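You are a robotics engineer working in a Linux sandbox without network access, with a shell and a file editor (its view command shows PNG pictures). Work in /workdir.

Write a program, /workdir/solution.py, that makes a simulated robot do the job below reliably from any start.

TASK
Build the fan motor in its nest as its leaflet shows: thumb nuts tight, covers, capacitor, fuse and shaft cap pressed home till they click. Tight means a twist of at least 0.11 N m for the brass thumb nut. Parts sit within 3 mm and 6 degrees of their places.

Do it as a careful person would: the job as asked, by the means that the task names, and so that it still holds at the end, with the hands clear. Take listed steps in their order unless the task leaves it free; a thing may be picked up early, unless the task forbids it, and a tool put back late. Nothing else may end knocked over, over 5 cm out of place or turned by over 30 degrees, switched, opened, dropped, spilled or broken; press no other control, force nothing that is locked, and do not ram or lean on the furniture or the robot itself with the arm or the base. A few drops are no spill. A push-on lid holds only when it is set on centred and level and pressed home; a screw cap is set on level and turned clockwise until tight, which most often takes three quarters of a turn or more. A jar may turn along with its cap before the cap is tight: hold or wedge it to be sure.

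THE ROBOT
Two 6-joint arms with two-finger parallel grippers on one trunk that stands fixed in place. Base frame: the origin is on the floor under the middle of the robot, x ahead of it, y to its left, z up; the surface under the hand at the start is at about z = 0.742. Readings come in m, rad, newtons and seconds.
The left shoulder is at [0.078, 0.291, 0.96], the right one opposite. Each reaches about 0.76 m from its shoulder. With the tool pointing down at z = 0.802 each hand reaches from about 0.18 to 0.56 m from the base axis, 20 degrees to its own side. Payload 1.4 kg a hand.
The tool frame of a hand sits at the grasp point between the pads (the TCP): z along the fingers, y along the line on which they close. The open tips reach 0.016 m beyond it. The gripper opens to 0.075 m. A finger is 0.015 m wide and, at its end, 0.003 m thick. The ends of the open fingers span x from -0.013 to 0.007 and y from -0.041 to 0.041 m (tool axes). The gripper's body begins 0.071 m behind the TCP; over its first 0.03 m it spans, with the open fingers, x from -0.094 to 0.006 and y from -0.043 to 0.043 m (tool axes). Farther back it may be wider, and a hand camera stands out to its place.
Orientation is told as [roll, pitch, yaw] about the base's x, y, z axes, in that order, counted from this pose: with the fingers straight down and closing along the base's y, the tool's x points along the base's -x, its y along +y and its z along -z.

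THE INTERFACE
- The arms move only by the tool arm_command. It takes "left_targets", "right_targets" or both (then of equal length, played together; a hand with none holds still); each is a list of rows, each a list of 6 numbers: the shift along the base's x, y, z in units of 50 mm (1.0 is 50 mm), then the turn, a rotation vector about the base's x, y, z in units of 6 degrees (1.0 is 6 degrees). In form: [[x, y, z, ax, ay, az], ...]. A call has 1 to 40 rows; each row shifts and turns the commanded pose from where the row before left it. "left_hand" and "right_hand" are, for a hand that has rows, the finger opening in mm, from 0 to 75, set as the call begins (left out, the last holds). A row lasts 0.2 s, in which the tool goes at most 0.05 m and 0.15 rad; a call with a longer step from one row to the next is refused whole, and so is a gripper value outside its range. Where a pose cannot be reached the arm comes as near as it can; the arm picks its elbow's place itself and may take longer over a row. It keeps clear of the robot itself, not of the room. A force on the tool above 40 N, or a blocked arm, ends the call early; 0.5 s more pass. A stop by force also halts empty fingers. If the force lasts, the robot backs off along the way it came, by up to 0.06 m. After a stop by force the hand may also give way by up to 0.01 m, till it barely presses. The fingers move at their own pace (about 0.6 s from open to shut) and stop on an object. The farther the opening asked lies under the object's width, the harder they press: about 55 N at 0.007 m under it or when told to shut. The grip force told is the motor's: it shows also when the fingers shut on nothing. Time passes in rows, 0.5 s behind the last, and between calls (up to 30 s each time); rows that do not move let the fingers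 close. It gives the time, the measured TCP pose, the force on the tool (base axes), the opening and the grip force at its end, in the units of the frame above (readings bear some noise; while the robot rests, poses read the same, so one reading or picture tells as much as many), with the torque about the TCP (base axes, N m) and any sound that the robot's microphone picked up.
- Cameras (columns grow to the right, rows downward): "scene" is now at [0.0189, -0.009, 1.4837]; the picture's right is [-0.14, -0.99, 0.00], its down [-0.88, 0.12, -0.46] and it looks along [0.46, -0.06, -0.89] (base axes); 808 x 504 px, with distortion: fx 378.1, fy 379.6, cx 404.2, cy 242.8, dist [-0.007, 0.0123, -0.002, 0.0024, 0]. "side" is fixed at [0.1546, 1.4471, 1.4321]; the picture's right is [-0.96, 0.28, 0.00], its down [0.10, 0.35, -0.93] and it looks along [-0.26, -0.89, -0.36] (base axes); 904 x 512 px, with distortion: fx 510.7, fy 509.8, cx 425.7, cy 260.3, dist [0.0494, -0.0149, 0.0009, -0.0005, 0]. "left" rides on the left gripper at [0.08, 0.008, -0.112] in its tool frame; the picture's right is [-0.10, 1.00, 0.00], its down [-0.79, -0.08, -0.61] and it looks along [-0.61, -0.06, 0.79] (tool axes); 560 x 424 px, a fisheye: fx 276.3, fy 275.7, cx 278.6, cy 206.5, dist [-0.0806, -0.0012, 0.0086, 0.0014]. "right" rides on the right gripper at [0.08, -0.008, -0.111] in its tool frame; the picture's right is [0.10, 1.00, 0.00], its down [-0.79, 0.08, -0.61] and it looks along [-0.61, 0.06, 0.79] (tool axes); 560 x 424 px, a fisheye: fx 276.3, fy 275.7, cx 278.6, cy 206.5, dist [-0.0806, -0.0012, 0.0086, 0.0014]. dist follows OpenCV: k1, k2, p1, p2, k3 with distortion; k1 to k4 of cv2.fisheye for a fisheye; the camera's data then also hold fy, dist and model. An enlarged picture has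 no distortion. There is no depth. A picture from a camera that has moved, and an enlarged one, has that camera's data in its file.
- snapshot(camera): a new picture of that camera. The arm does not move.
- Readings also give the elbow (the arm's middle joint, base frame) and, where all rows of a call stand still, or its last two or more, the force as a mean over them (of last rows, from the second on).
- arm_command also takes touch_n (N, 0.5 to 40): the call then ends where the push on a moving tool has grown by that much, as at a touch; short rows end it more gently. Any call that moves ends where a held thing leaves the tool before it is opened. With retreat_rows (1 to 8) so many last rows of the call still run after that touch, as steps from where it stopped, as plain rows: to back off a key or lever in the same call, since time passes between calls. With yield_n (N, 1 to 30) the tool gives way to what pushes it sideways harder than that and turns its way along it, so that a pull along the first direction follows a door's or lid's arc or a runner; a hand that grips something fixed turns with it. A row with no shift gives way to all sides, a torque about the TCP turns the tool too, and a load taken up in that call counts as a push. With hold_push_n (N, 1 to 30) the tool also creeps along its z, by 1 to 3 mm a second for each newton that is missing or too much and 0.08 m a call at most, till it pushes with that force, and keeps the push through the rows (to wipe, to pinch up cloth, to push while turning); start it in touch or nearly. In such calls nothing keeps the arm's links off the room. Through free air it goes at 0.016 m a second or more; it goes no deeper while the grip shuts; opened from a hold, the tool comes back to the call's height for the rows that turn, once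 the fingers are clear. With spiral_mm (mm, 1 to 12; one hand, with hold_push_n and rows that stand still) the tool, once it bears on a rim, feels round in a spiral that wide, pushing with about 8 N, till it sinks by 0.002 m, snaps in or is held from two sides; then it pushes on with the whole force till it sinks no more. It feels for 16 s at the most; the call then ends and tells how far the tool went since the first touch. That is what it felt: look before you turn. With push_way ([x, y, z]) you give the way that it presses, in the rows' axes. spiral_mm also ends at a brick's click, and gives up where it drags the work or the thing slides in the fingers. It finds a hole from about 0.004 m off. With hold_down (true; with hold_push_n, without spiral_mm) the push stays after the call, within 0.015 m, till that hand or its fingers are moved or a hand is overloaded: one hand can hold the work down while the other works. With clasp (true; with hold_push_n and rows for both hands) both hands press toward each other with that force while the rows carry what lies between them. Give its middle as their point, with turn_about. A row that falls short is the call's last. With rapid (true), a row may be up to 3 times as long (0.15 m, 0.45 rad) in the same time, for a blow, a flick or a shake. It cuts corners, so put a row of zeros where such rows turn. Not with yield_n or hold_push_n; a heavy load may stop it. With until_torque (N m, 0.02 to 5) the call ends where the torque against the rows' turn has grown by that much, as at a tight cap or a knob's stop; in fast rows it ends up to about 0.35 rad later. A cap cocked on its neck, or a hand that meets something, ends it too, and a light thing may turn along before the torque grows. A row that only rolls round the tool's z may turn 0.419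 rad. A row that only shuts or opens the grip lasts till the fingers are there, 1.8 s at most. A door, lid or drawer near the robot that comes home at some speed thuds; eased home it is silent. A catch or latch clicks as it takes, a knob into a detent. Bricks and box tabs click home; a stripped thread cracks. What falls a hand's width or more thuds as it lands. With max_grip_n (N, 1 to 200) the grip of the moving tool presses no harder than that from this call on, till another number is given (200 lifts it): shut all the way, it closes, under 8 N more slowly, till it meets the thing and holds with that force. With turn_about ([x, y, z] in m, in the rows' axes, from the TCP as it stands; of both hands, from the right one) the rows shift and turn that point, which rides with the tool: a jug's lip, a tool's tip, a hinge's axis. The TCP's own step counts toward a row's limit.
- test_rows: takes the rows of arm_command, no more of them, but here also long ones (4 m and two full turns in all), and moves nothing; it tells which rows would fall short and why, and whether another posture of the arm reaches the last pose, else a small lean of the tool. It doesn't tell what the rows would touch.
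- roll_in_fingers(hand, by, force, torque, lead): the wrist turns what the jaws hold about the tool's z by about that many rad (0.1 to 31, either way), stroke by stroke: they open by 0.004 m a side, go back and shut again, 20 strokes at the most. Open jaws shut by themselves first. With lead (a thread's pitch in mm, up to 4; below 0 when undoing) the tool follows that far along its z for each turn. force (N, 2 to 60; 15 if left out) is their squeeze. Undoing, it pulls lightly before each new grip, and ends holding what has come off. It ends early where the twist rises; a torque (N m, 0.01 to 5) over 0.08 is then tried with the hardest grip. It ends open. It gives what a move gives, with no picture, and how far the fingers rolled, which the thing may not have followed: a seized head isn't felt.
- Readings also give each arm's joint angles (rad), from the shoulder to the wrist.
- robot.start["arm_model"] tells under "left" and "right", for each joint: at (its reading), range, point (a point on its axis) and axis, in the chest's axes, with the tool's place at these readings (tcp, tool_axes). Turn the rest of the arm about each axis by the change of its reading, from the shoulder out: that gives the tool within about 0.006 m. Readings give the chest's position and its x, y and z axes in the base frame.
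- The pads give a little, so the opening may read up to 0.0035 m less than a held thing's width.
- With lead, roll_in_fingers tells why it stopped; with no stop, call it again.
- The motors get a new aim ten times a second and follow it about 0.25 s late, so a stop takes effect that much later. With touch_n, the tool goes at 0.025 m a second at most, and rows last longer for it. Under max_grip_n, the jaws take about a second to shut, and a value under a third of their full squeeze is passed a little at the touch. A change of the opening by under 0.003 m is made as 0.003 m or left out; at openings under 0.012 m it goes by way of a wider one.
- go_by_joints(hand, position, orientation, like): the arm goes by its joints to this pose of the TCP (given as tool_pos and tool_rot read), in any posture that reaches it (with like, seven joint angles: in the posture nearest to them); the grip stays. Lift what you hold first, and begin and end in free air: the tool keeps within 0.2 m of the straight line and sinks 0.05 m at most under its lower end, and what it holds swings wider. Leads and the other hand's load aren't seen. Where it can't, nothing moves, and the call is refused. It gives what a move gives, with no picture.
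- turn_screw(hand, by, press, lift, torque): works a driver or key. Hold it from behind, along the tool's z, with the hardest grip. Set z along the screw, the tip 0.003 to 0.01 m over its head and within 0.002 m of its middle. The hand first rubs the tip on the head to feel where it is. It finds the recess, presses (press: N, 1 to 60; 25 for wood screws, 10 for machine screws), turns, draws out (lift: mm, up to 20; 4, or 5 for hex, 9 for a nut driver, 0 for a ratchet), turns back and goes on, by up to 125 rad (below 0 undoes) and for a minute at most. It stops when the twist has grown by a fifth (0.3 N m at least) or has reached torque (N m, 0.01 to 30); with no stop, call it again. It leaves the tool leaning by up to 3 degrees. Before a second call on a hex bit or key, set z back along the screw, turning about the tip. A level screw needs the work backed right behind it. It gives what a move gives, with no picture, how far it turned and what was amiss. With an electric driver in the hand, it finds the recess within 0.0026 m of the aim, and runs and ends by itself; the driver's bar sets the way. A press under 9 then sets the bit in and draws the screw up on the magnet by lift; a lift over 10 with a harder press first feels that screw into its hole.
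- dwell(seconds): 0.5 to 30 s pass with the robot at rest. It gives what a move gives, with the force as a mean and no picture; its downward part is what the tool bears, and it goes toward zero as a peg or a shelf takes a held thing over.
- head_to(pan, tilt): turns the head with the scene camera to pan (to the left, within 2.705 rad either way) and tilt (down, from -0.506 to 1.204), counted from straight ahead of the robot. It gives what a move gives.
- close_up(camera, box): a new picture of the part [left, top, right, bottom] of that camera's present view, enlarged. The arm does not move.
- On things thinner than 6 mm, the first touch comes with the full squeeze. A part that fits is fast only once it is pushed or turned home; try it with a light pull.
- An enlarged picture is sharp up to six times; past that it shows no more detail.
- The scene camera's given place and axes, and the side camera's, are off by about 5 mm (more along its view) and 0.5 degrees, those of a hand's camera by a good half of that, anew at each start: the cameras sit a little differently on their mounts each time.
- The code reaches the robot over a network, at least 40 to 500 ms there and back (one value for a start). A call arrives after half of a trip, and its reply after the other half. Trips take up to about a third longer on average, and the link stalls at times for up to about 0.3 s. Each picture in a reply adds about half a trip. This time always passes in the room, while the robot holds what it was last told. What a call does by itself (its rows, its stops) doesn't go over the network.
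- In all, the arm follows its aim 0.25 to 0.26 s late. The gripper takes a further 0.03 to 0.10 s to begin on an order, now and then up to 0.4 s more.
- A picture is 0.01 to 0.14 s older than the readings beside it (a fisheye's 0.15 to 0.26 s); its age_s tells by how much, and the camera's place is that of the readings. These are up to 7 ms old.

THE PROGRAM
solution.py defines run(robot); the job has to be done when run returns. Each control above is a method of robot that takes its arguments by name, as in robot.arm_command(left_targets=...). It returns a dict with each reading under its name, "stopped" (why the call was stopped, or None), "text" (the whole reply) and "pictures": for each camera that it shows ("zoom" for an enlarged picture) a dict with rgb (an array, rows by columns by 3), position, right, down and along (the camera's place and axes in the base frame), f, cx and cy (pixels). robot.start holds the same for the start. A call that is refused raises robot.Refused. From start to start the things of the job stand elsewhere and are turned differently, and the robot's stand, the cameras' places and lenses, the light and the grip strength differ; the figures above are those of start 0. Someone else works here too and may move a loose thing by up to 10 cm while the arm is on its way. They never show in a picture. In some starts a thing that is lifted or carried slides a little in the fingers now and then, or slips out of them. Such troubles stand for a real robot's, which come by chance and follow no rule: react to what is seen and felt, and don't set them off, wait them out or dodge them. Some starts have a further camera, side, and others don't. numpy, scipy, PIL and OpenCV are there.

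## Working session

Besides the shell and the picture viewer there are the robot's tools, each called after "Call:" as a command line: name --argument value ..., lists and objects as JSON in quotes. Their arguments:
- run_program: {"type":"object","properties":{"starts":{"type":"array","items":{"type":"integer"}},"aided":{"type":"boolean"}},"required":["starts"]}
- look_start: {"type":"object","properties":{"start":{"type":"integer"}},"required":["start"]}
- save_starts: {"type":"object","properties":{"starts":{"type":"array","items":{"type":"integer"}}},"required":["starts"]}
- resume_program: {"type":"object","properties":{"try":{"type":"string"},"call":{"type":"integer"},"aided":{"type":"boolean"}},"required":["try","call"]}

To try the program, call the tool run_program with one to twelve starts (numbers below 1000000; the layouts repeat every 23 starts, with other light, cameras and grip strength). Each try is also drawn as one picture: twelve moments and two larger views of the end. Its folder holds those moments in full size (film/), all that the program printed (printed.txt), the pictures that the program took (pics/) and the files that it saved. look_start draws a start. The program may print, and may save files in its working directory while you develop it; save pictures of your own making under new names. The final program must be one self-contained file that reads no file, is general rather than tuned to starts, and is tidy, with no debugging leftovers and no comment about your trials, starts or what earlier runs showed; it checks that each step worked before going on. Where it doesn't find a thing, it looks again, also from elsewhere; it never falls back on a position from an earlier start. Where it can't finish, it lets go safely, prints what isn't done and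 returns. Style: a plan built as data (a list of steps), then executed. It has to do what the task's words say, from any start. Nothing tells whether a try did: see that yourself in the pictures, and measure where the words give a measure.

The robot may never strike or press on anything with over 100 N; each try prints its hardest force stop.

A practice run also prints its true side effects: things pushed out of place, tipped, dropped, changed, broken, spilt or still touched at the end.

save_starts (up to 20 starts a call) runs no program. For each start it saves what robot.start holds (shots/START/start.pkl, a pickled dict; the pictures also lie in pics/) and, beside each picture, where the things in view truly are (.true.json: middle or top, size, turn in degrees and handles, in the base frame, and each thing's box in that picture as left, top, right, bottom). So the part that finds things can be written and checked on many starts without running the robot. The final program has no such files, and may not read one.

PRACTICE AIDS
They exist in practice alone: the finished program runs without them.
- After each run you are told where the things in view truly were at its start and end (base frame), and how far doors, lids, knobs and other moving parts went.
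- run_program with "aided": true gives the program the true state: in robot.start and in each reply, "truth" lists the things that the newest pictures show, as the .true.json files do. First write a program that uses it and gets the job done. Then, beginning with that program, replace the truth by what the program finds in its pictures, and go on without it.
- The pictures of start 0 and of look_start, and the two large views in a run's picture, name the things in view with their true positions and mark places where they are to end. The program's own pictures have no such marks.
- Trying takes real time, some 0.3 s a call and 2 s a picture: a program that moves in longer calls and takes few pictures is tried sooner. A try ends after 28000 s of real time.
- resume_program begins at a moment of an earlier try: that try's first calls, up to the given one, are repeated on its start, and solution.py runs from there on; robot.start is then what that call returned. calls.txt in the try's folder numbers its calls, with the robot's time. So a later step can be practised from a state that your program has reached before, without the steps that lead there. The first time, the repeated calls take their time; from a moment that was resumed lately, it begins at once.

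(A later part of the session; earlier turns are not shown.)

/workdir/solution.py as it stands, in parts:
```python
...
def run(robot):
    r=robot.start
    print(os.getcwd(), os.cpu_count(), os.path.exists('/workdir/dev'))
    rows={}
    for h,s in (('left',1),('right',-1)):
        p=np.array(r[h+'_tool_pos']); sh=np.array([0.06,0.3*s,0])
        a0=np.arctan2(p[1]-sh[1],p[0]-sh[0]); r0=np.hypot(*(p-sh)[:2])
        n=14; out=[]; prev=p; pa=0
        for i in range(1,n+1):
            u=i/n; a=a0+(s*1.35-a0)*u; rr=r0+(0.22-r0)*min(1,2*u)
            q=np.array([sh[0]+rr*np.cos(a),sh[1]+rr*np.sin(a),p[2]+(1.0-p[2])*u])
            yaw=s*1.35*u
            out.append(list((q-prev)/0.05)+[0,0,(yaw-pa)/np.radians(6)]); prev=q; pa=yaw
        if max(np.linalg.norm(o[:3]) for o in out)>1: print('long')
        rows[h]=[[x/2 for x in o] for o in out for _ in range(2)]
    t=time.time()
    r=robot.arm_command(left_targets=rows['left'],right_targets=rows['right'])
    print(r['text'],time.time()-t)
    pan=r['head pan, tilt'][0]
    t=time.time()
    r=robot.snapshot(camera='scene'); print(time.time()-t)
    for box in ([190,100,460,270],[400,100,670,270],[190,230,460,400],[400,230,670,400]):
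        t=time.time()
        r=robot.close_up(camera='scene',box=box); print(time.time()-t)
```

Call:
run_program --starts '[0,2,3,4,5,6,7,8,9,10]'

```text
start 0: the program ran to its end; ended at 7 s after 6 calls; force stops 0; side effects: none; picture: runs/004_start0/film.png
truly, at the start (base frame, m): stator middle [0.415, 0.197, 0.763], turned 93.0 degrees; rotor middle [0.228, -0.089, 0.809], turned 179.0 degrees; front motor shield middle [0.378, -0.149, 0.756], turned -91.0 degrees; bronze bush middle [0.33, 0.227, 0.752], turned -24.0 degrees; felt ring middle [0.327, 0.165, 0.75], turned 34.0 degrees; red spacer middle [0.456, -0.113, 0.748], turned -16.0 degrees; bronze bush middle [0.535, 0.214, 0.752], turned -158.0 degrees; felt ring middle [0.258, 0.174, 0.75], turned -10.0 degrees; red spacer middle [0.49, 0.253, 0.748], turned -175.0 degrees; brass thumb nut middle [0.524, 0.01, 0.749], turned 156.0 degrees; brass thumb nut middle [0.532, -0.271, 0.749], turned -44.0 degrees; brass thumb nut middle [0.5, -0.114, 0.749], turned 82.0 degrees; brass thumb nut middle [0.311, -0.07, 0.749], turned 128.0 degrees; black bearing cover middle [0.31, 0.086, 0.754], turned -167.0 degrees; blue bearing cover middle [0.259, -0.18, 0.754], turned 12.0 degrees; black capacitor middle [0.289, 0.002, 0.751], turned 65.0 degrees
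truly, at the end (base frame, m): stator middle [0.415, 0.197, 0.763], turned 93.0 degrees; rotor middle [0.228, -0.089, 0.809], turned 179.0 degrees; front motor shield middle [0.378, -0.149, 0.756], turned -91.0 degrees; bronze bush middle [0.33, 0.227, 0.752], turned -24.0 degrees; felt ring middle [0.327, 0.165, 0.75], turned 34.0 degrees; red spacer middle [0.456, -0.113, 0.748], turned -16.0 degrees; bronze bush middle [0.535, 0.214, 0.752], turned -158.0 degrees; felt ring middle [0.258, 0.174, 0.75], turned -10.0 degrees; red spacer middle [0.49, 0.253, 0.748], turned -175.0 degrees; brass thumb nut middle [0.524, 0.01, 0.749], turned 156.0 degrees; brass thumb nut middle [0.532, -0.271, 0.749], turned -44.0 degrees; brass thumb nut middle [0.5, -0.114, 0.749], turned 82.0 degrees; brass thumb nut middle [0.311, -0.07, 0.749], turned 128.0 degrees; black bearing cover middle [0.31, 0.086, 0.754], turned -167.0 degrees; blue bearing cover middle [0.259, -0.18, 0.754], turned 12.0 degrees; black capacitor middle [0.289, 0.002, 0.751], turned 65.0 degrees
/workdir/runs/004_start0 2 True
time_s: 6.2
left_tool_pos: [0.1101, 0.5142, 0.9997]
left_tool_rot: [0.011, 0.003, 1.344]
left_ft_force: [-0.6, -1.1, -1.3]
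left_torque: [0.04, 0.0, 0.01]
left_gripper_width: 0.0751
left_grasp_force: 0.1
left_joint angles: [-1.335, -0.026, 0.0, 1.775, 1.398, 1.581, 0.009]
left_elbow: [0.0631, 0.3128, 1.2241]
right_tool_pos: [0.1085, -0.5155, 1.0005]
right_tool_rot: [-0.007, -0.012, -1.342]
right_ft_force: [1.0, 0.7, -0.4]
right_torque: [-0.01, 0.03, -0.04]
right_gripper_width: 0.0751
right_grasp_force: 0.1
right_joint angles: [-1.344, -0.037, 0.0, 1.778, 1.388, 1.578, -0.002]
right_elbow: [0.0619, -0.3099, 1.2241]
left joints allow a turn about the tool's z of: [2.094, -2.094]
right joints allow a turn about the tool's z of: [2.094, -2.094]
chest position: [-0.0, -0.0001, 0.96]
chest axes: [[1.0, 0.0, 0.0], [0.0, 1.0, 0.0], [0.0, 0.0, 1.0]]
head pan, tilt: [-0.136, 1.089] 2.930138111114502
1.3254404067993164
0.8121473789215088
0.7946715354919434
0.8158097267150879
0.7303283214569092

start 2: the program ran to its end; ended at 8 s after 6 calls; force stops 0; side effects: none; picture: runs/004_start2/film.png
truly, at the start (base frame, m): stator middle [0.425, 0.133, 0.763], turned -100.0 degrees; rotor middle [0.674, -0.06, 0.809], turned -100.0 degrees; front motor shield middle [0.643, -0.232, 0.756], turned 15.0 degrees; bronze bush middle [0.278, -0.043, 0.752], turned -5.0 degrees; felt ring middle [0.549, 0.079, 0.75], turned 139.0 degrees; red spacer middle [0.296, 0.035, 0.748], turned 85.0 degrees; bronze bush middle [0.456, -0.079, 0.752], turned 23.0 degrees; felt ring middle [0.372, 0.018, 0.75], turned 121.0 degrees; red spacer middle [0.416, -0.061, 0.748], turned -86.0 degrees; brass thumb nut middle [0.587, -0.134, 0.749], turned 159.0 degrees; brass thumb nut middle [0.533, -0.161, 0.749], turned 165.0 degrees; brass thumb nut middle [0.621, 0.012, 0.749], turned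 -139.0 degrees; brass thumb nut middle [0.559, -0.197, 0.749], turned 137.0 degrees; black bearing cover middle [0.359, -0.077, 0.754], turned -48.0 degrees; blue bearing cover middle [0.464, -0.137, 0.754], turned 134.0 degrees; black capacitor middle [0.504, -0.244, 0.751], turned 13.0 degrees
truly, at the end (base frame, m): stator middle [0.425, 0.133, 0.763], turned -100.0 degrees; rotor middle [0.674, -0.06, 0.809], turned -100.0 degrees; front motor shield middle [0.643, -0.232, 0.756], turned 15.0 degrees; bronze bush middle [0.278, -0.043, 0.752], turned -5.0 degrees; felt ring middle [0.549, 0.079, 0.75], turned 139.0 degrees; red spacer middle [0.296, 0.035, 0.748], turned 85.0 degrees; bronze bush middle [0.456, -0.079, 0.752], turned 23.0 degrees; felt ring middle [0.372, 0.018, 0.75], turned 121.0 degrees; red spacer middle [0.416, -0.061, 0.748], turned -86.0 degrees; brass thumb nut middle [0.587, -0.134, 0.749], turned 159.0 degrees; brass thumb nut middle [0.533, -0.161, 0.749], turned 165.0 degrees; brass thumb nut middle [0.621, 0.012, 0.749], turned -139.0 degrees; brass thumb nut middle [0.559, -0.197, 0.749], turned 137.0 degrees; black bearing cover middle [0.359, -0.077, 0.754], turned -48.0 degrees; blue bearing cover middle [0.464, -0.137, 0.754], turned 134.0 degrees; black capacitor middle [0.504, -0.244, 0.751], turned 13.0 degrees
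/workdir/runs/004_start2 2 True
time_s: 6.3
left_tool_pos: [0.1095, 0.5122, 0.9984]
left_tool_rot: [0.011, -0.013, 1.346]
left_ft_force: [0.1, -1.6, -2.3]
left_torque: [0.03, -0.04, -0.02]
left_gripper_width: 0.075
left_grasp_force: 0.1
left_joint angles: [-1.337, -0.049, 0.0, 1.798, 1.379, 1.581, 0.009]
left_elbow: [0.0622, 0.3069, 1.2241]
right_tool_pos: [0.1092, -0.5141, 0.9978]
right_tool_rot: [0.007, -0.002, -1.34]
right_ft_force: [0.1, 1.8, -1.4]
right_torque: [0.04, 0.02, -0.02]
right_gripper_width: 0.075
right_grasp_force: 0.1
right_joint angles: [-1.347, -0.031, 0.0, 1.785, 1.388, 1.564, -0.009]
right_elbow: [0.063, -0.311, 1.2239]
left joints allow a turn about the tool's z of: [2.094, -2.094]
right joints allow a turn about the tool's z of: [2.094, -2.094]
chest position: [-0.0, 0.0003, 0.9602]
chest axes: [[1.0, 0.0, 0.0], [0.0, 1.0, 0.0], [0.0, 0.0, 1.0]]
head pan, tilt: [0.0, 1.009] 3.069594383239746
1.3270010948181152
0.8370895385742188
0.9206211566925049
0.8092441558837891
0.854529619216919

start 3: the program ran to its end; ended at 7 s after 6 calls; force stops 0; side effects: none; picture: runs/004_start3/film.png
truly, at the start (base frame, m): stator middle [0.432, 0.137, 0.763], turned -84.0 degrees; rotor middle [0.608, -0.015, 0.809], turned -177.0 degrees; front motor shield middle [0.414, -0.22, 0.756], turned -89.0 degrees; bronze bush middle [0.462, -0.15, 0.752], turned -112.0 degrees; felt ring middle [0.524, 0.123, 0.75], turned 88.0 degrees; red spacer middle [0.287, -0.162, 0.748], turned -127.0 degrees; bronze bush middle [0.617, 0.148, 0.752], turned -107.0 degrees; felt ring middle [0.316, 0.067, 0.75], turned 142.0 degrees; red spacer middle [0.62, 0.1, 0.748], turned 92.0 degrees; brass thumb nut middle [0.484, -0.286, 0.749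], turned -50.0 degrees; brass thumb nut middle [0.571, -0.147, 0.749], turned 25.0 degrees; brass thumb nut middle [0.63, -0.151, 0.749], turned -51.0 degrees; brass thumb nut middle [0.398, -0.029, 0.749], turned 22.0 degrees; black bearing cover middle [0.333, -0.005, 0.754], turned -45.0 degrees; blue bearing cover middle [0.281, -0.3, 0.754], turned 118.0 degrees; black capacitor middle [0.295, -0.224, 0.751], turned 93.0 degrees
truly, at the end (base frame, m): stator middle [0.432, 0.137, 0.763], turned -84.0 degrees; rotor middle [0.608, -0.015, 0.809], turned -177.0 degrees; front motor shield middle [0.414, -0.22, 0.756], turned -89.0 degrees; bronze bush middle [0.462, -0.15, 0.752], turned -112.0 degrees; felt ring middle [0.524, 0.123, 0.75], turned 88.0 degrees; red spacer middle [0.287, -0.162, 0.748], turned -127.0 degrees; bronze bush middle [0.617, 0.148, 0.752], turned -107.0 degrees; felt ring middle [0.316, 0.067, 0.75], turned 142.0 degrees; red spacer middle [0.62, 0.1, 0.748], turned 92.0 degrees; brass thumb nut middle [0.484, -0.286, 0.749], turned -50.0 degrees; brass thumb nut middle [0.571, -0.147, 0.749], turned 25.0 degrees; brass thumb nut middle [0.63, -0.151, 0.749], turned -51.0 degrees; brass thumb nut middle [0.398, -0.029, 0.749], turned 22.0 degrees; black bearing cover middle [0.333, -0.005, 0.754], turned -45.0 degrees; blue bearing cover middle [0.281, -0.3, 0.754], turned 118.0 degrees; black capacitor middle [0.295, -0.224, 0.751], turned 93.0 degrees
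/workdir/runs/004_start3 2 True
time_s: 6.2
left_tool_pos: [0.1092, 0.513, 0.999]
left_tool_rot: [0.01, 0.007, 1.346]
left_ft_force: [0.3, -1.1, -0.9]
left_torque: [0.06, -0.02, 0.0]
left_gripper_width: 0.0749
left_grasp_force: 0.0
left_joint angles: [-1.337, -0.03, 0.0, 1.78, 1.398, 1.581, 0.007]
left_elbow: [0.0629, 0.3121, 1.2241]
right_tool_pos: [0.1077, -0.513, 1.0026]
right_tool_rot: [-0.016, -0.01, -1.342]
right_ft_force: [1.0, 0.5, 0.9]
right_torque: [0.0, 0.01, -0.02]
right_gripper_width: 0.0749
right_grasp_force: 0.1
right_joint angles: [-1.339, -0.044, 0.0, 1.777, 1.398, 1.587, 0.003]
right_elbow: [0.062, -0.3082, 1.224]
left joints allow a turn about the tool's z of: [2.094, -2.094]
right joints allow a turn about the tool's z of: [2.094, -2.094]
chest position: [0.0001, -0.0, 0.9599]
chest axes: [[1.0, 0.0, 0.0], [0.0, 1.0, 0.0], [0.0, 0.0, 1.0]]
head pan, tilt: [-0.08, 1.025] 3.089921712875366
1.401782512664795
0.8965487480163574
0.8934473991394043
0.9300692081451416
1.345151424407959

start 4: the program ran to its end; ended at 9 s after 6 calls; force stops 0; side effects: none; picture: runs/004_start4/film.png
truly, at the start (base frame, m): stator middle [0.46, -0.099, 0.763], turned -90.0 degrees; rotor middle [0.334, -0.63, 0.765], turned 152.0 degrees; front motor shield middle [0.449, -0.467, 0.756], turned 170.0 degrees; bronze bush middle [0.321, -0.239, 0.752], turned 117.0 degrees; felt ring middle [0.615, -0.283, 0.75], turned 70.0 degrees; red spacer middle [0.372, -0.259, 0.748], turned -75.0 degrees; bronze bush middle [0.655, -0.222, 0.752], turned 100.0 degrees; felt ring middle [0.578, -0.346, 0.75], turned 113.0 degrees; red spacer middle [0.31, -0.194, 0.748], turned -63.0 degrees; brass thumb nut middle [0.32, -0.076, 0.749],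 turned 109.0 degrees; brass thumb nut middle [0.361, -0.376, 0.749], turned 115.0 degrees; brass thumb nut middle [0.374, -0.319, 0.749], turned 29.0 degrees; brass thumb nut middle [0.534, -0.541, 0.749], turned 155.0 degrees; black bearing cover middle [0.637, -0.156, 0.754], turned 81.0 degrees; blue bearing cover middle [0.38, -0.193, 0.754], turned -174.0 degrees; black capacitor middle [0.324, -0.327, 0.751], turned -94.0 degrees
truly, at the end (base frame, m): stator middle [0.46, -0.099, 0.763], turned -90.0 degrees; rotor middle [0.334, -0.63, 0.765], turned 152.0 degrees; front motor shield middle [0.449, -0.467, 0.756], turned 170.0 degrees; bronze bush middle [0.321, -0.239, 0.752], turned 117.0 degrees; felt ring middle [0.615, -0.283, 0.75], turned 70.0 degrees; red spacer middle [0.372, -0.259, 0.748], turned -75.0 degrees; bronze bush middle [0.655, -0.222, 0.752], turned 100.0 degrees; felt ring middle [0.578, -0.346, 0.75], turned 113.0 degrees; red spacer middle [0.31, -0.194, 0.748], turned -63.0 degrees; brass thumb nut middle [0.32, -0.076, 0.749], turned 109.0 degrees; brass thumb nut middle [0.361, -0.376, 0.749], turned 115.0 degrees; brass thumb nut middle [0.374, -0.319, 0.749], turned 29.0 degrees; brass thumb nut middle [0.534, -0.541, 0.749], turned 155.0 degrees; black bearing cover middle [0.637, -0.156, 0.754], turned 81.0 degrees; blue bearing cover middle [0.38, -0.193, 0.754], turned -174.0 degrees; black capacitor middle [0.324, -0.327, 0.751], turned -94.0 degrees
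/workdir/runs/004_start4 2 True
long
time_s: 6.3
left_tool_pos: [0.11, 0.5136, 0.9984]
left_tool_rot: [-0.01, 0.0, 1.342]
left_ft_force: [-0.2, -0.8, -1.0]
left_torque: [0.03, -0.01, 0.0]
left_gripper_width: 0.0751
left_grasp_force: 0.0
left_joint angles: [-1.347, -0.031, 0.0, 1.784, 1.389, 1.56, -0.007]
left_elbow: [0.063, 0.3112, 1.224]
right_tool_pos: [0.1094, -0.5119, 0.9969]
right_tool_rot: [0.001, -0.005, -1.324]
right_ft_force: [0.3, 1.5, -0.8]
right_torque: [0.0, -0.03, 0.0]
right_gripper_width: 0.0751
right_grasp_force: 0.0
right_joint angles: [-1.34, -0.044, 0.0, 1.801, 1.379, 1.569, -0.016]
right_elbow: [0.062, -0.3081, 1.2242]
left joints allow a turn about the tool's z of: [2.094, -2.094]
right joints allow a turn about the tool's z of: [2.094, -2.094]
chest position: [-0.0001, 0.0003, 0.9602]
chest axes: [[1.0, 0.0, 0.0], [0.0, 1.0, 0.0], [0.0, 0.0, 1.0]]
head pan, tilt: [-0.675, 0.998] 3.0448436737060547
1.3939354419708252
1.0531184673309326
1.0143160820007324
0.8733019828796387
0.808119535446167

start 5: the program ran to its end; ended at 7 s after 6 calls; force stops 0; side effects: none; picture: runs/004_start5/film.png
truly, at the start (base frame, m): stator middle [0.464, -0.129, 0.763], turned 150.0 degrees; rotor middle [0.473, -0.407, 0.809], turned -87.0 degrees; front motor shield middle [0.37, -0.5, 0.756], turned 88.0 degrees; bronze bush middle [0.244, -0.211, 0.752], turned 135.0 degrees; felt ring middle [0.215, -0.105, 0.75], turned -11.0 degrees; red spacer middle [0.472, -0.291, 0.748], turned -45.0 degrees; bronze bush middle [0.185, -0.378, 0.752], turned 108.0 degrees; felt ring middle [0.343, -0.082, 0.75], turned 122.0 degrees; red spacer middle [0.188, -0.228, 0.748], turned -141.0 degrees; brass thumb nut middle [0.265, -0.44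, 0.749], turned 103.0 degrees; brass thumb nut middle [0.219, -0.157, 0.749], turned -162.0 degrees; brass thumb nut middle [0.33, -0.431, 0.749], turned 33.0 degrees; brass thumb nut middle [0.22, -0.421, 0.749], turned -81.0 degrees; black bearing cover middle [0.294, -0.199, 0.754], turned -83.0 degrees; blue bearing cover middle [0.242, -0.306, 0.754], turned 90.0 degrees; black capacitor middle [0.294, -0.379, 0.751], turned -66.0 degrees
truly, at the end (base frame, m): stator middle [0.464, -0.129, 0.763], turned 150.0 degrees; rotor middle [0.473, -0.407, 0.809], turned -87.0 degrees; front motor shield middle [0.37, -0.5, 0.756], turned 88.0 degrees; bronze bush middle [0.244, -0.211, 0.752], turned 135.0 degrees; felt ring middle [0.215, -0.105, 0.75], turned -11.0 degrees; red spacer middle [0.472, -0.291, 0.748], turned -45.0 degrees; bronze bush middle [0.185, -0.378, 0.752], turned 108.0 degrees; felt ring middle [0.343, -0.082, 0.75], turned 122.0 degrees; red spacer middle [0.188, -0.228, 0.748], turned -141.0 degrees; brass thumb nut middle [0.265, -0.44, 0.749], turned 103.0 degrees; brass thumb nut middle [0.219, -0.157, 0.749], turned -162.0 degrees; brass thumb nut middle [0.33, -0.431, 0.749], turned 33.0 degrees; brass thumb nut middle [0.22, -0.421, 0.749], turned -81.0 degrees; black bearing cover middle [0.294, -0.199, 0.754], turned -83.0 degrees; blue bearing cover middle [0.242, -0.306, 0.754], turned 90.0 degrees; black capacitor middle [0.294, -0.379, 0.751], turned -66.0 degrees
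/workdir/runs/004_start5 2 True
long
time_s: 6.2
left_tool_pos: [0.1069, 0.5129, 0.9972]
left_tool_rot: [-0.005, 0.014, 1.344]
left_ft_force: [0.9, 1.2, 0.1]
left_torque: [0.05, 0.03, 0.02]
left_gripper_width: 0.0749
left_grasp_force: 0.0
left_joint angles: [-1.354, -0.024, 0.0, 1.784, 1.396, 1.566, -0.012]
left_elbow: [0.0631, 0.313, 1.2239]
right_tool_pos: [0.108, -0.5139, 0.9984]
right_tool_rot: [-0.012, -0.004, -1.326]
right_ft_force: [-0.4, 1.4, -0.8]
right_torque: [0.0, 0.01, 0.01]
right_gripper_width: 0.0749
right_grasp_force: 0.0
right_joint angles: [-1.339, -0.037, 0.0, 1.787, 1.388, 1.583, -0.012]
right_elbow: [0.062, -0.3101, 1.2239]
left joints allow a turn about the tool's z of: [2.094, -2.094]
right joints allow a turn about the tool's z of: [2.094, -2.094]
chest position: [-0.0, -0.0, 0.96]
chest axes: [[1.0, 0.0, 0.0], [0.0, 1.0, 0.0], [0.0, 0.0, 1.0]]
head pan, tilt: [-0.447, 1.08] 3.0413875579833984
1.1751463413238525
0.6851541996002197
0.7191331386566162
0.6452248096466064
0.7629022598266602

start 6: the program ran to its end; ended at 7 s after 6 calls; force stops 0; side effects: none; picture: runs/004_start6/film.png
truly, at the start (base frame, m): stator middle [0.352, 0.282, 0.763], turned -47.0 degrees; rotor middle [0.648, 0.073, 0.764], turned -134.0 degrees; front motor shield middle [0.563, -0.113, 0.756], turned 144.0 degrees; bronze bush middle [0.281, 0.112, 0.752], turned 156.0 degrees; felt ring middle [0.314, 0.181, 0.75], turned 121.0 degrees; red spacer middle [0.304, 0.029, 0.748], turned 77.0 degrees; bronze bush middle [0.245, 0.089, 0.752], turned 72.0 degrees; felt ring middle [0.333, -0.052, 0.75], turned 29.0 degrees; red spacer middle [0.543, 0.015, 0.748], turned 14.0 degrees; brass thumb nut middle [0.249, 0.151, 0.749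], turned -76.0 degrees; brass thumb nut middle [0.489, -0.227, 0.749], turned 14.0 degrees; brass thumb nut middle [0.593, 0.133, 0.749], turned -39.0 degrees; brass thumb nut middle [0.456, -0.164, 0.749], turned 147.0 degrees; black bearing cover middle [0.411, -0.109, 0.754], turned 120.0 degrees; blue bearing cover middle [0.485, -0.04, 0.754], turned 151.0 degrees; black capacitor middle [0.391, -0.013, 0.751], turned 23.0 degrees
truly, at the end (base frame, m): stator middle [0.352, 0.282, 0.763], turned -47.0 degrees; rotor middle [0.648, 0.073, 0.764], turned -134.0 degrees; front motor shield middle [0.563, -0.113, 0.756], turned 144.0 degrees; bronze bush middle [0.281, 0.112, 0.752], turned 156.0 degrees; felt ring middle [0.314, 0.181, 0.75], turned 121.0 degrees; red spacer middle [0.304, 0.029, 0.748], turned 77.0 degrees; bronze bush middle [0.245, 0.089, 0.752], turned 72.0 degrees; felt ring middle [0.333, -0.052, 0.75], turned 29.0 degrees; red spacer middle [0.543, 0.015, 0.748], turned 14.0 degrees; brass thumb nut middle [0.249, 0.151, 0.749], turned -76.0 degrees; brass thumb nut middle [0.489, -0.227, 0.749], turned 14.0 degrees; brass thumb nut middle [0.593, 0.133, 0.749], turned -39.0 degrees; brass thumb nut middle [0.456, -0.164, 0.749], turned 147.0 degrees; black bearing cover middle [0.411, -0.109, 0.754], turned 120.0 degrees; blue bearing cover middle [0.485, -0.04, 0.754], turned 151.0 degrees; black capacitor middle [0.391, -0.013, 0.751], turned 23.0 degrees
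/workdir/runs/004_start6 2 True
time_s: 6.2
left_tool_pos: [0.1089, 0.5151, 0.9962]
left_tool_rot: [0.002, -0.002, 1.349]
left_ft_force: [0.7, -0.1, -0.3]
left_torque: [-0.02, -0.01, -0.01]
left_gripper_width: 0.0751
left_grasp_force: 0.0
left_joint angles: [-1.346, -0.03, 0.0, 1.791, 1.379, 1.573, 0.002]
left_elbow: [0.0631, 0.3118, 1.2239]
right_tool_pos: [0.1076, -0.5147, 0.9996]
right_tool_rot: [-0.014, 0.002, -1.344]
right_ft_force: [0.5, 0.6, -0.9]
right_torque: [-0.03, 0.02, -0.01]
right_gripper_width: 0.0751
right_grasp_force: 0.1
right_joint angles: [-1.344, -0.028, 0.0, 1.777, 1.396, 1.585, 0.0]
right_elbow: [0.0628, -0.3119, 1.224]
left joints allow a turn about the tool's z of: [2.094, -2.094]
right joints allow a turn about the tool's z of: [2.094, -2.094]
chest position: [-0.0, -0.0, 0.9599]
chest axes: [[1.0, 0.0, 0.0], [0.0, 1.0, 0.0], [0.0, 0.0, 1.0]]
head pan, tilt: [0.11, 1.051] 3.0835201740264893
1.2578701972961426
0.7663359642028809
0.7666897773742676
0.7247679233551025
0.7993404865264893

start 7: the program ran to its end; ended at 7 s after 6 calls; force stops 0; side effects: none; picture: runs/004_start7/film.png
truly, at the start (base frame, m): stator middle [0.343, 0.156, 0.763], turned 149.0 degrees; rotor middle [0.674, 0.143, 0.764], turned 30.0 degrees; front motor shield middle [0.649, -0.065, 0.756], turned -77.0 degrees; bronze bush middle [0.537, 0.288, 0.752], turned -88.0 degrees; felt ring middle [0.275, 0.101, 0.75], turned -54.0 degrees; red spacer middle [0.443, 0.004, 0.748], turned -47.0 degrees; bronze bush middle [0.528, 0.208, 0.752], turned -28.0 degrees; felt ring middle [0.449, 0.18, 0.75], turned -55.0 degrees; red spacer middle [0.688, 0.079, 0.748], turned -126.0 degrees; brass thumb nut middle [0.638, 0.115, 0.749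], turned 13.0 degrees; brass thumb nut middle [0.405, -0.061, 0.749], turned 16.0 degrees; brass thumb nut middle [0.445, -0.093, 0.749], turned -52.0 degrees; brass thumb nut middle [0.548, -0.149, 0.749], turned -31.0 degrees; black bearing cover middle [0.375, 0.017, 0.754], turned 105.0 degrees; blue bearing cover middle [0.501, -0.041, 0.754], turned -30.0 degrees; black capacitor middle [0.622, -0.169, 0.751], turned -122.0 degrees
truly, at the end (base frame, m): stator middle [0.343, 0.156, 0.763], turned 149.0 degrees; rotor middle [0.674, 0.143, 0.764], turned 30.0 degrees; front motor shield middle [0.649, -0.065, 0.756], turned -77.0 degrees; bronze bush middle [0.537, 0.288, 0.752], turned -88.0 degrees; felt ring middle [0.275, 0.101, 0.75], turned -54.0 degrees; red spacer middle [0.443, 0.004, 0.748], turned -47.0 degrees; bronze bush middle [0.528, 0.208, 0.752], turned -28.0 degrees; felt ring middle [0.449, 0.18, 0.75], turned -55.0 degrees; red spacer middle [0.688, 0.079, 0.748], turned -126.0 degrees; brass thumb nut middle [0.638, 0.115, 0.749], turned 13.0 degrees; brass thumb nut middle [0.405, -0.061, 0.749], turned 16.0 degrees; brass thumb nut middle [0.445, -0.093, 0.749], turned -52.0 degrees; brass thumb nut middle [0.548, -0.149, 0.749], turned -31.0 degrees; black bearing cover middle [0.375, 0.017, 0.754], turned 105.0 degrees; blue bearing cover middle [0.501, -0.041, 0.754], turned -30.0 degrees; black capacitor middle [0.622, -0.169, 0.751], turned -122.0 degrees
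/workdir/runs/004_start7 2 True
time_s: 6.2
left_tool_pos: [0.1092, 0.5132, 0.9991]
left_tool_rot: [-0.001, -0.007, 1.346]
left_ft_force: [0.7, -0.3, -0.5]
left_torque: [0.01, 0.04, 0.01]
left_gripper_width: 0.0751
left_grasp_force: 0.1
left_joint angles: [-1.347, -0.04, 0.0, 1.789, 1.388, 1.569, 0.0]
left_elbow: [0.0619, 0.309, 1.2241]
right_tool_pos: [0.1098, -0.5129, 1.0]
right_tool_rot: [0.002, -0.005, -1.346]
right_ft_force: [1.2, 0.8, -0.7]
right_torque: [0.0, -0.01, 0.01]
right_gripper_width: 0.0751
right_grasp_force: 0.1
right_joint angles: [-1.344, -0.038, 0.0, 1.784, 1.391, 1.569, 0.003]
right_elbow: [0.0621, -0.3099, 1.2241]
left joints allow a turn about the tool's z of: [2.094, -2.094]
right joints allow a turn about the tool's z of: [2.094, -2.094]
chest position: [-0.0001, 0.0, 0.96]
chest axes: [[1.0, 0.0, 0.0], [0.0, 1.0, 0.0], [0.0, 0.0, 1.0]]
head pan, tilt: [0.161, 1.028] 3.215259552001953
1.3345880508422852
0.8845059871673584
0.7679264545440674
0.819333553314209
1.1174628734588623

start 8: the program ran to its end; ended at 8 s after 6 calls; force stops 0; side effects: none; picture: runs/004_start8/film.png
truly, at the start (base frame, m): stator middle [0.544, 0.117, 0.763], turned -114.0 degrees; rotor middle [0.611, -0.262, 0.809], turned -133.0 degrees; front motor shield middle [0.472, -0.286, 0.756], turned -108.0 degrees; bronze bush middle [0.483, 0.028, 0.752], turned 119.0 degrees; felt ring middle [0.35, 0.1, 0.75], turned 65.0 degrees; red spacer middle [0.652, 0.048, 0.748], turned 165.0 degrees; bronze bush middle [0.453, -0.067, 0.752], turned 0.0 degrees; felt ring middle [0.381, -0.299, 0.75], turned 59.0 degrees; red spacer middle [0.438, 0.09, 0.748], turned 52.0 degrees; brass thumb nut middle [0.362, -0.195, 0.749], turned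 79.0 degrees; brass thumb nut middle [0.442, 0.027, 0.749], turned 154.0 degrees; brass thumb nut middle [0.565, -0.341, 0.749], turned 22.0 degrees; brass thumb nut middle [0.354, -0.096, 0.749], turned -120.0 degrees; black bearing cover middle [0.404, -0.043, 0.754], turned 84.0 degrees; blue bearing cover middle [0.427, -0.137, 0.754], turned -158.0 degrees; black capacitor middle [0.644, -0.174, 0.751], turned 63.0 degrees
truly, at the end (base frame, m): stator middle [0.544, 0.117, 0.763], turned -114.0 degrees; rotor middle [0.611, -0.262, 0.809], turned -133.0 degrees; front motor shield middle [0.472, -0.286, 0.756], turned -108.0 degrees; bronze bush middle [0.483, 0.028, 0.752], turned 119.0 degrees; felt ring middle [0.35, 0.1, 0.75], turned 65.0 degrees; red spacer middle [0.652, 0.048, 0.748], turned 165.0 degrees; bronze bush middle [0.453, -0.067, 0.752], turned 0.0 degrees; felt ring middle [0.381, -0.299, 0.75], turned 59.0 degrees; red spacer middle [0.438, 0.09, 0.748], turned 52.0 degrees; brass thumb nut middle [0.362, -0.195, 0.749], turned 79.0 degrees; brass thumb nut middle [0.442, 0.027, 0.749], turned 154.0 degrees; brass thumb nut middle [0.565, -0.341, 0.749], turned 22.0 degrees; brass thumb nut middle [0.354, -0.096, 0.749], turned -120.0 degrees; black bearing cover middle [0.404, -0.043, 0.754], turned 84.0 degrees; blue bearing cover middle [0.427, -0.137, 0.754], turned -158.0 degrees; black capacitor middle [0.644, -0.174, 0.751], turned 63.0 degrees
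/workdir/runs/004_start8 2 True
time_s: 6.3
left_tool_pos: [0.1089, 0.5157, 0.9981]
left_tool_rot: [-0.007, 0.0, 1.345]
left_ft_force: [0.2, 1.4, 0.0]
left_torque: [0.01, -0.01, 0.02]
left_gripper_width: 0.075
left_grasp_force: 0.0
left_joint angles: [-1.351, -0.026, 0.0, 1.78, 1.388, 1.564, -0.005]
left_elbow: [0.0631, 0.3129, 1.224]
right_tool_pos: [0.1099, -0.5135, 0.9986]
right_tool_rot: [-0.014, 0.005, -1.343]
right_ft_force: [-0.2, 1.5, -0.8]
right_torque: [-0.01, 0.02, 0.0]
right_gripper_width: 0.075
right_grasp_force: 0.0
right_joint angles: [-1.332, -0.028, 0.0, 1.78, 1.395, 1.585, 0.01]
right_elbow: [0.0631, -0.312, 1.2239]
left joints allow a turn about the tool's z of: [2.094, -2.094]
right joints allow a turn about the tool's z of: [2.094, -2.094]
chest position: [0.0001, 0.0001, 0.9598]
chest axes: [[1.0, 0.0, 0.0], [0.0, 1.0, 0.0], [0.0, 0.0, 1.0]]
head pan, tilt: [-0.241, 0.998] 3.110785484313965
1.37886643409729
0.9275128841400146
0.872736930847168
0.8119816780090332
0.7972428798675537

start 9: the program ran to its end; ended at 8 s after 6 calls; force stops 0; side effects: none; picture: runs/004_start9/film.png
truly, at the start (base frame, m): stator middle [0.366, 0.235, 0.763], turned 24.0 degrees; rotor middle [0.708, -0.008, 0.809], turned 77.0 degrees; front motor shield middle [0.496, -0.106, 0.756], turned 145.0 degrees; bronze bush middle [0.274, 0.031, 0.752], turned -172.0 degrees; felt ring middle [0.303, 0.087, 0.75], turned -76.0 degrees; red spacer middle [0.253, 0.171, 0.748], turned 132.0 degrees; bronze bush middle [0.225, 0.139, 0.752], turned 165.0 degrees; felt ring middle [0.55, 0.172, 0.75], turned 27.0 degrees; red spacer middle [0.41, -0.061, 0.748], turned 177.0 degrees; brass thumb nut middle [0.589, 0.075, 0.749], turned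 -138.0 degrees; brass thumb nut middle [0.69, -0.053, 0.749], turned 71.0 degrees; brass thumb nut middle [0.594, -0.155, 0.749], turned 66.0 degrees; brass thumb nut middle [0.456, -0.206, 0.749], turned -157.0 degrees; black bearing cover middle [0.317, -0.028, 0.754], turned -153.0 degrees; blue bearing cover middle [0.361, 0.038, 0.754], turned 25.0 degrees; black capacitor middle [0.444, 0.003, 0.751], turned 38.0 degrees
truly, at the end (base frame, m): stator middle [0.366, 0.235, 0.763], turned 24.0 degrees; rotor middle [0.708, -0.008, 0.809], turned 77.0 degrees; front motor shield middle [0.496, -0.106, 0.756], turned 145.0 degrees; bronze bush middle [0.274, 0.031, 0.752], turned -172.0 degrees; felt ring middle [0.303, 0.087, 0.75], turned -76.0 degrees; red spacer middle [0.253, 0.171, 0.748], turned 132.0 degrees; bronze bush middle [0.225, 0.139, 0.752], turned 165.0 degrees; felt ring middle [0.55, 0.172, 0.75], turned 27.0 degrees; red spacer middle [0.41, -0.061, 0.748], turned 177.0 degrees; brass thumb nut middle [0.589, 0.075, 0.749], turned -138.0 degrees; brass thumb nut middle [0.69, -0.053, 0.749], turned 71.0 degrees; brass thumb nut middle [0.594, -0.155, 0.749], turned 66.0 degrees; brass thumb nut middle [0.456, -0.206, 0.749], turned -157.0 degrees; black bearing cover middle [0.317, -0.028, 0.754], turned -153.0 degrees; blue bearing cover middle [0.361, 0.038, 0.754], turned 25.0 degrees; black capacitor middle [0.444, 0.003, 0.751], turned 38.0 degrees
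/workdir/runs/004_start9 2 True
time_s: 6.3
left_tool_pos: [0.1077, 0.5147, 0.9975]
left_tool_rot: [0.005, -0.009, 1.349]
left_ft_force: [0.8, 0.6, 0.8]
left_torque: [-0.01, 0.0, 0.01]
left_gripper_width: 0.075
left_grasp_force: 0.1
left_joint angles: [-1.349, -0.037, 0.0, 1.791, 1.379, 1.576, 0.0]
left_elbow: [0.062, 0.31, 1.2241]
right_tool_pos: [0.1096, -0.5177, 1.0006]
right_tool_rot: [0.007, -0.012, -1.349]
right_ft_force: [1.2, -0.3, 0.6]
right_torque: [0.01, 0.02, -0.03]
right_gripper_width: 0.075
right_grasp_force: 0.0
right_joint angles: [-1.353, -0.026, 0.0, 1.768, 1.388, 1.564, -0.003]
right_elbow: [0.0631, -0.3132, 1.2241]
left joints allow a turn about the tool's z of: [2.094, -2.094]
right joints allow a turn about the tool's z of: [2.094, -2.094]
chest position: [0.0002, -0.0001, 0.9599]
chest axes: [[1.0, 0.0, 0.0], [0.0, 1.0, 0.0], [0.0, 0.0, 1.0]]
head pan, tilt: [0.251, 1.042] 3.2135071754455566
1.4719722270965576
0.9098472595214844
1.0376603603363037
0.9786827564239502
1.214148998260498

start 10: the program ran to its end; ended at 7 s after 6 calls; force stops 0; side effects: none; picture: runs/004_start10/film.png
truly, at the start (base frame, m): stator middle [0.358, 0.04, 0.763], turned -136.0 degrees; rotor middle [0.636, -0.033, 0.809], turned -45.0 degrees; front motor shield middle [0.592, -0.238, 0.756], turned 131.0 degrees; bronze bush middle [0.258, 0.015, 0.752], turned -34.0 degrees; felt ring middle [0.419, -0.169, 0.75], turned 172.0 degrees; red spacer middle [0.529, 0.084, 0.748], turned 102.0 degrees; bronze bush middle [0.443, 0.229, 0.752], turned 42.0 degrees; felt ring middle [0.308, -0.049, 0.75], turned 89.0 degrees; red spacer middle [0.436, -0.072, 0.748], turned -130.0 degrees; brass thumb nut middle [0.496, -0.29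, 0.749], turned 75.0 degrees; brass thumb nut middle [0.519, -0.181, 0.749], turned -43.0 degrees; brass thumb nut middle [0.643, -0.158, 0.749], turned -153.0 degrees; brass thumb nut middle [0.609, 0.057, 0.749], turned -102.0 degrees; black bearing cover middle [0.476, -0.224, 0.754], turned 47.0 degrees; blue bearing cover middle [0.478, 0.122, 0.754], turned 143.0 degrees; black capacitor middle [0.367, -0.112, 0.751], turned -135.0 degrees
truly, at the end (base frame, m): stator middle [0.358, 0.04, 0.763], turned -136.0 degrees; rotor middle [0.636, -0.033, 0.809], turned -45.0 degrees; front motor shield middle [0.592, -0.238, 0.756], turned 131.0 degrees; bronze bush middle [0.258, 0.015, 0.752], turned -34.0 degrees; felt ring middle [0.419, -0.169, 0.75], turned 172.0 degrees; red spacer middle [0.529, 0.084, 0.748], turned 102.0 degrees; bronze bush middle [0.443, 0.229, 0.752], turned 42.0 degrees; felt ring middle [0.308, -0.049, 0.75], turned 89.0 degrees; red spacer middle [0.436, -0.072, 0.748], turned -130.0 degrees; brass thumb nut middle [0.496, -0.29, 0.749], turned 75.0 degrees; brass thumb nut middle [0.519, -0.181, 0.749], turned -43.0 degrees; brass thumb nut middle [0.643, -0.158, 0.749], turned -153.0 degrees; brass thumb nut middle [0.609, 0.057, 0.749], turned -102.0 degrees; black bearing cover middle [0.476, -0.224, 0.754], turned 47.0 degrees; blue bearing cover middle [0.478, 0.122, 0.754], turned 143.0 degrees; black capacitor middle [0.367, -0.112, 0.751], turned -135.0 degrees
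/workdir/runs/004_start10 2 True
time_s: 6.2
left_tool_pos: [0.1085, 0.5156, 1.0017]
left_tool_rot: [0.01, -0.014, 1.344]
left_ft_force: [-1.0, -0.3, 1.3]
left_torque: [-0.02, 0.0, 0.04]
left_gripper_width: 0.075
left_grasp_force: 0.0
left_joint angles: [-1.342, -0.037, 0.0, 1.773, 1.391, 1.581, 0.002]
left_elbow: [0.0621, 0.3101, 1.224]
right_tool_pos: [0.1064, -0.5143, 0.9963]
right_tool_rot: [0.005, 0.007, -1.345]
right_ft_force: [0.7, 0.7, -0.8]
right_torque: [-0.01, 0.03, -0.04]
right_gripper_width: 0.075
right_grasp_force: 0.0
right_joint angles: [-1.36, -0.026, 0.0, 1.789, 1.388, 1.566, -0.014]
right_elbow: [0.0631, -0.313, 1.2239]
left joints allow a turn about the tool's z of: [2.094, -2.094]
right joints allow a turn about the tool's z of: [2.094, -2.094]
chest position: [0.0, 0.0, 0.96]
chest axes: [[1.0, 0.0, 0.0], [0.0, 1.0, 0.0], [0.0, 0.0, 1.0]]
head pan, tilt: [-0.122, 1.023] 3.1040170192718506
1.191183090209961
0.6266658306121826
0.715531587600708
0.7183258533477783
0.6695055961608887
```

```bash
cd /workdir; ls runs/004_start0/pics; cat runs/004_start0/pics/003_zoom.json; cat > dev/util.py <<'E'
import json,glob,numpy as np,cv2
from PIL import Image
def loadpic(path):
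    d=json.load(open(path.replace('.png','.json')))
    d={k:(np.array(v) if isinstance(v,list) else v) for k,v in d.items()}
    d['rgb']=np.array(Image.open(path).convert('RGB'));return d
def proj(p,X):
    Y=(X-p['position'])@np.array([p['right'],p['down'],p['along']]).T
    return np.stack([p['cx']+p['f']*Y[...,0]/Y[...,2],p['cy']+p.get('fy',p['f'])*Y[...,1]/Y[...,2]],-1)
def sheet(ims,cols,path):
    h=max(i.shape[0] for i in ims);w=max(i.shape[1] for i in ims)
    rows=(len(ims)+cols-1)//cols
    W=np.zeros((rows*h,cols*w,3),np.uint8)
    for k,i in enumerate(ims): W[k//cols*h:k//cols*h+i.shape[0],k%cols*w:k%cols*w+i.shape[1]]=i
    Image.fromarray(W).save(path)
E
cat > dev/ortho.py <<'E'
import sys;sys.path.insert(0,'/workdir/dev')
from util import *
ims=[]
for d in sorted(glob.glob('runs/004_start*'),key=lambda s:int(s.split('start')[1])):
    ps=[loadpic(f) for f in sorted(glob.glob(d+'/pics/*zoom.png'))]
    s=int(d.split('start')[1])
    yc=-0.33 if s in(4,5) else 0
    xs=np.arange(0.82,0.15,-0.0013);ys=np.arange(yc+0.4,yc-0.4,-0.0013)
    X=np.stack(np.meshgrid(xs,ys,indexing='ij')+[np.full((len(xs),len(ys)),0.75)] if isinstance(np.meshgrid(xs,ys),list) else list(np.meshgrid(xs,ys,indexing='ij'))+[np.full((len(xs),len(ys)),0.75)],-1)
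    out=np.zeros(X.shape,np.uint8)
    for p in ps:
        uv=proj(p,X).astype(np.float32);h,w=p['rgb'].shape[:2]
        m=(uv[...,0]>0)&(uv[...,0]<w-1)&(uv[...,1]>0)&(uv[...,1]<h-1)
        out[m]=cv2.remap(cv2.GaussianBlur(p['rgb'],(0,0),.7),uv[...,0],uv[...,1],cv2.INTER_LINEAR)[m]
    cv2.putText(out,str(s),(10,30),0,1,(255,0,255),2)
    ims.append(out)
sheet(ims[:6],3,'pics/a.png');sheet(ims[6:],2,'pics/b.png')
E
python3 dev/ortho.py
```

```text
000_left.json
000_left.png
000_right.json
000_right.png
000_scene.json
000_scene.png
000_side.json
000_side.png
003_scene.json
003_scene.png
004_zoom.json
004_zoom.png
005_zoom.json
005_zoom.png
006_zoom.json
006_zoom.png
007_zoom.json
007_zoom.pngcat: runs/004_start0/pics/003_zoom.json: No such file or directory
```

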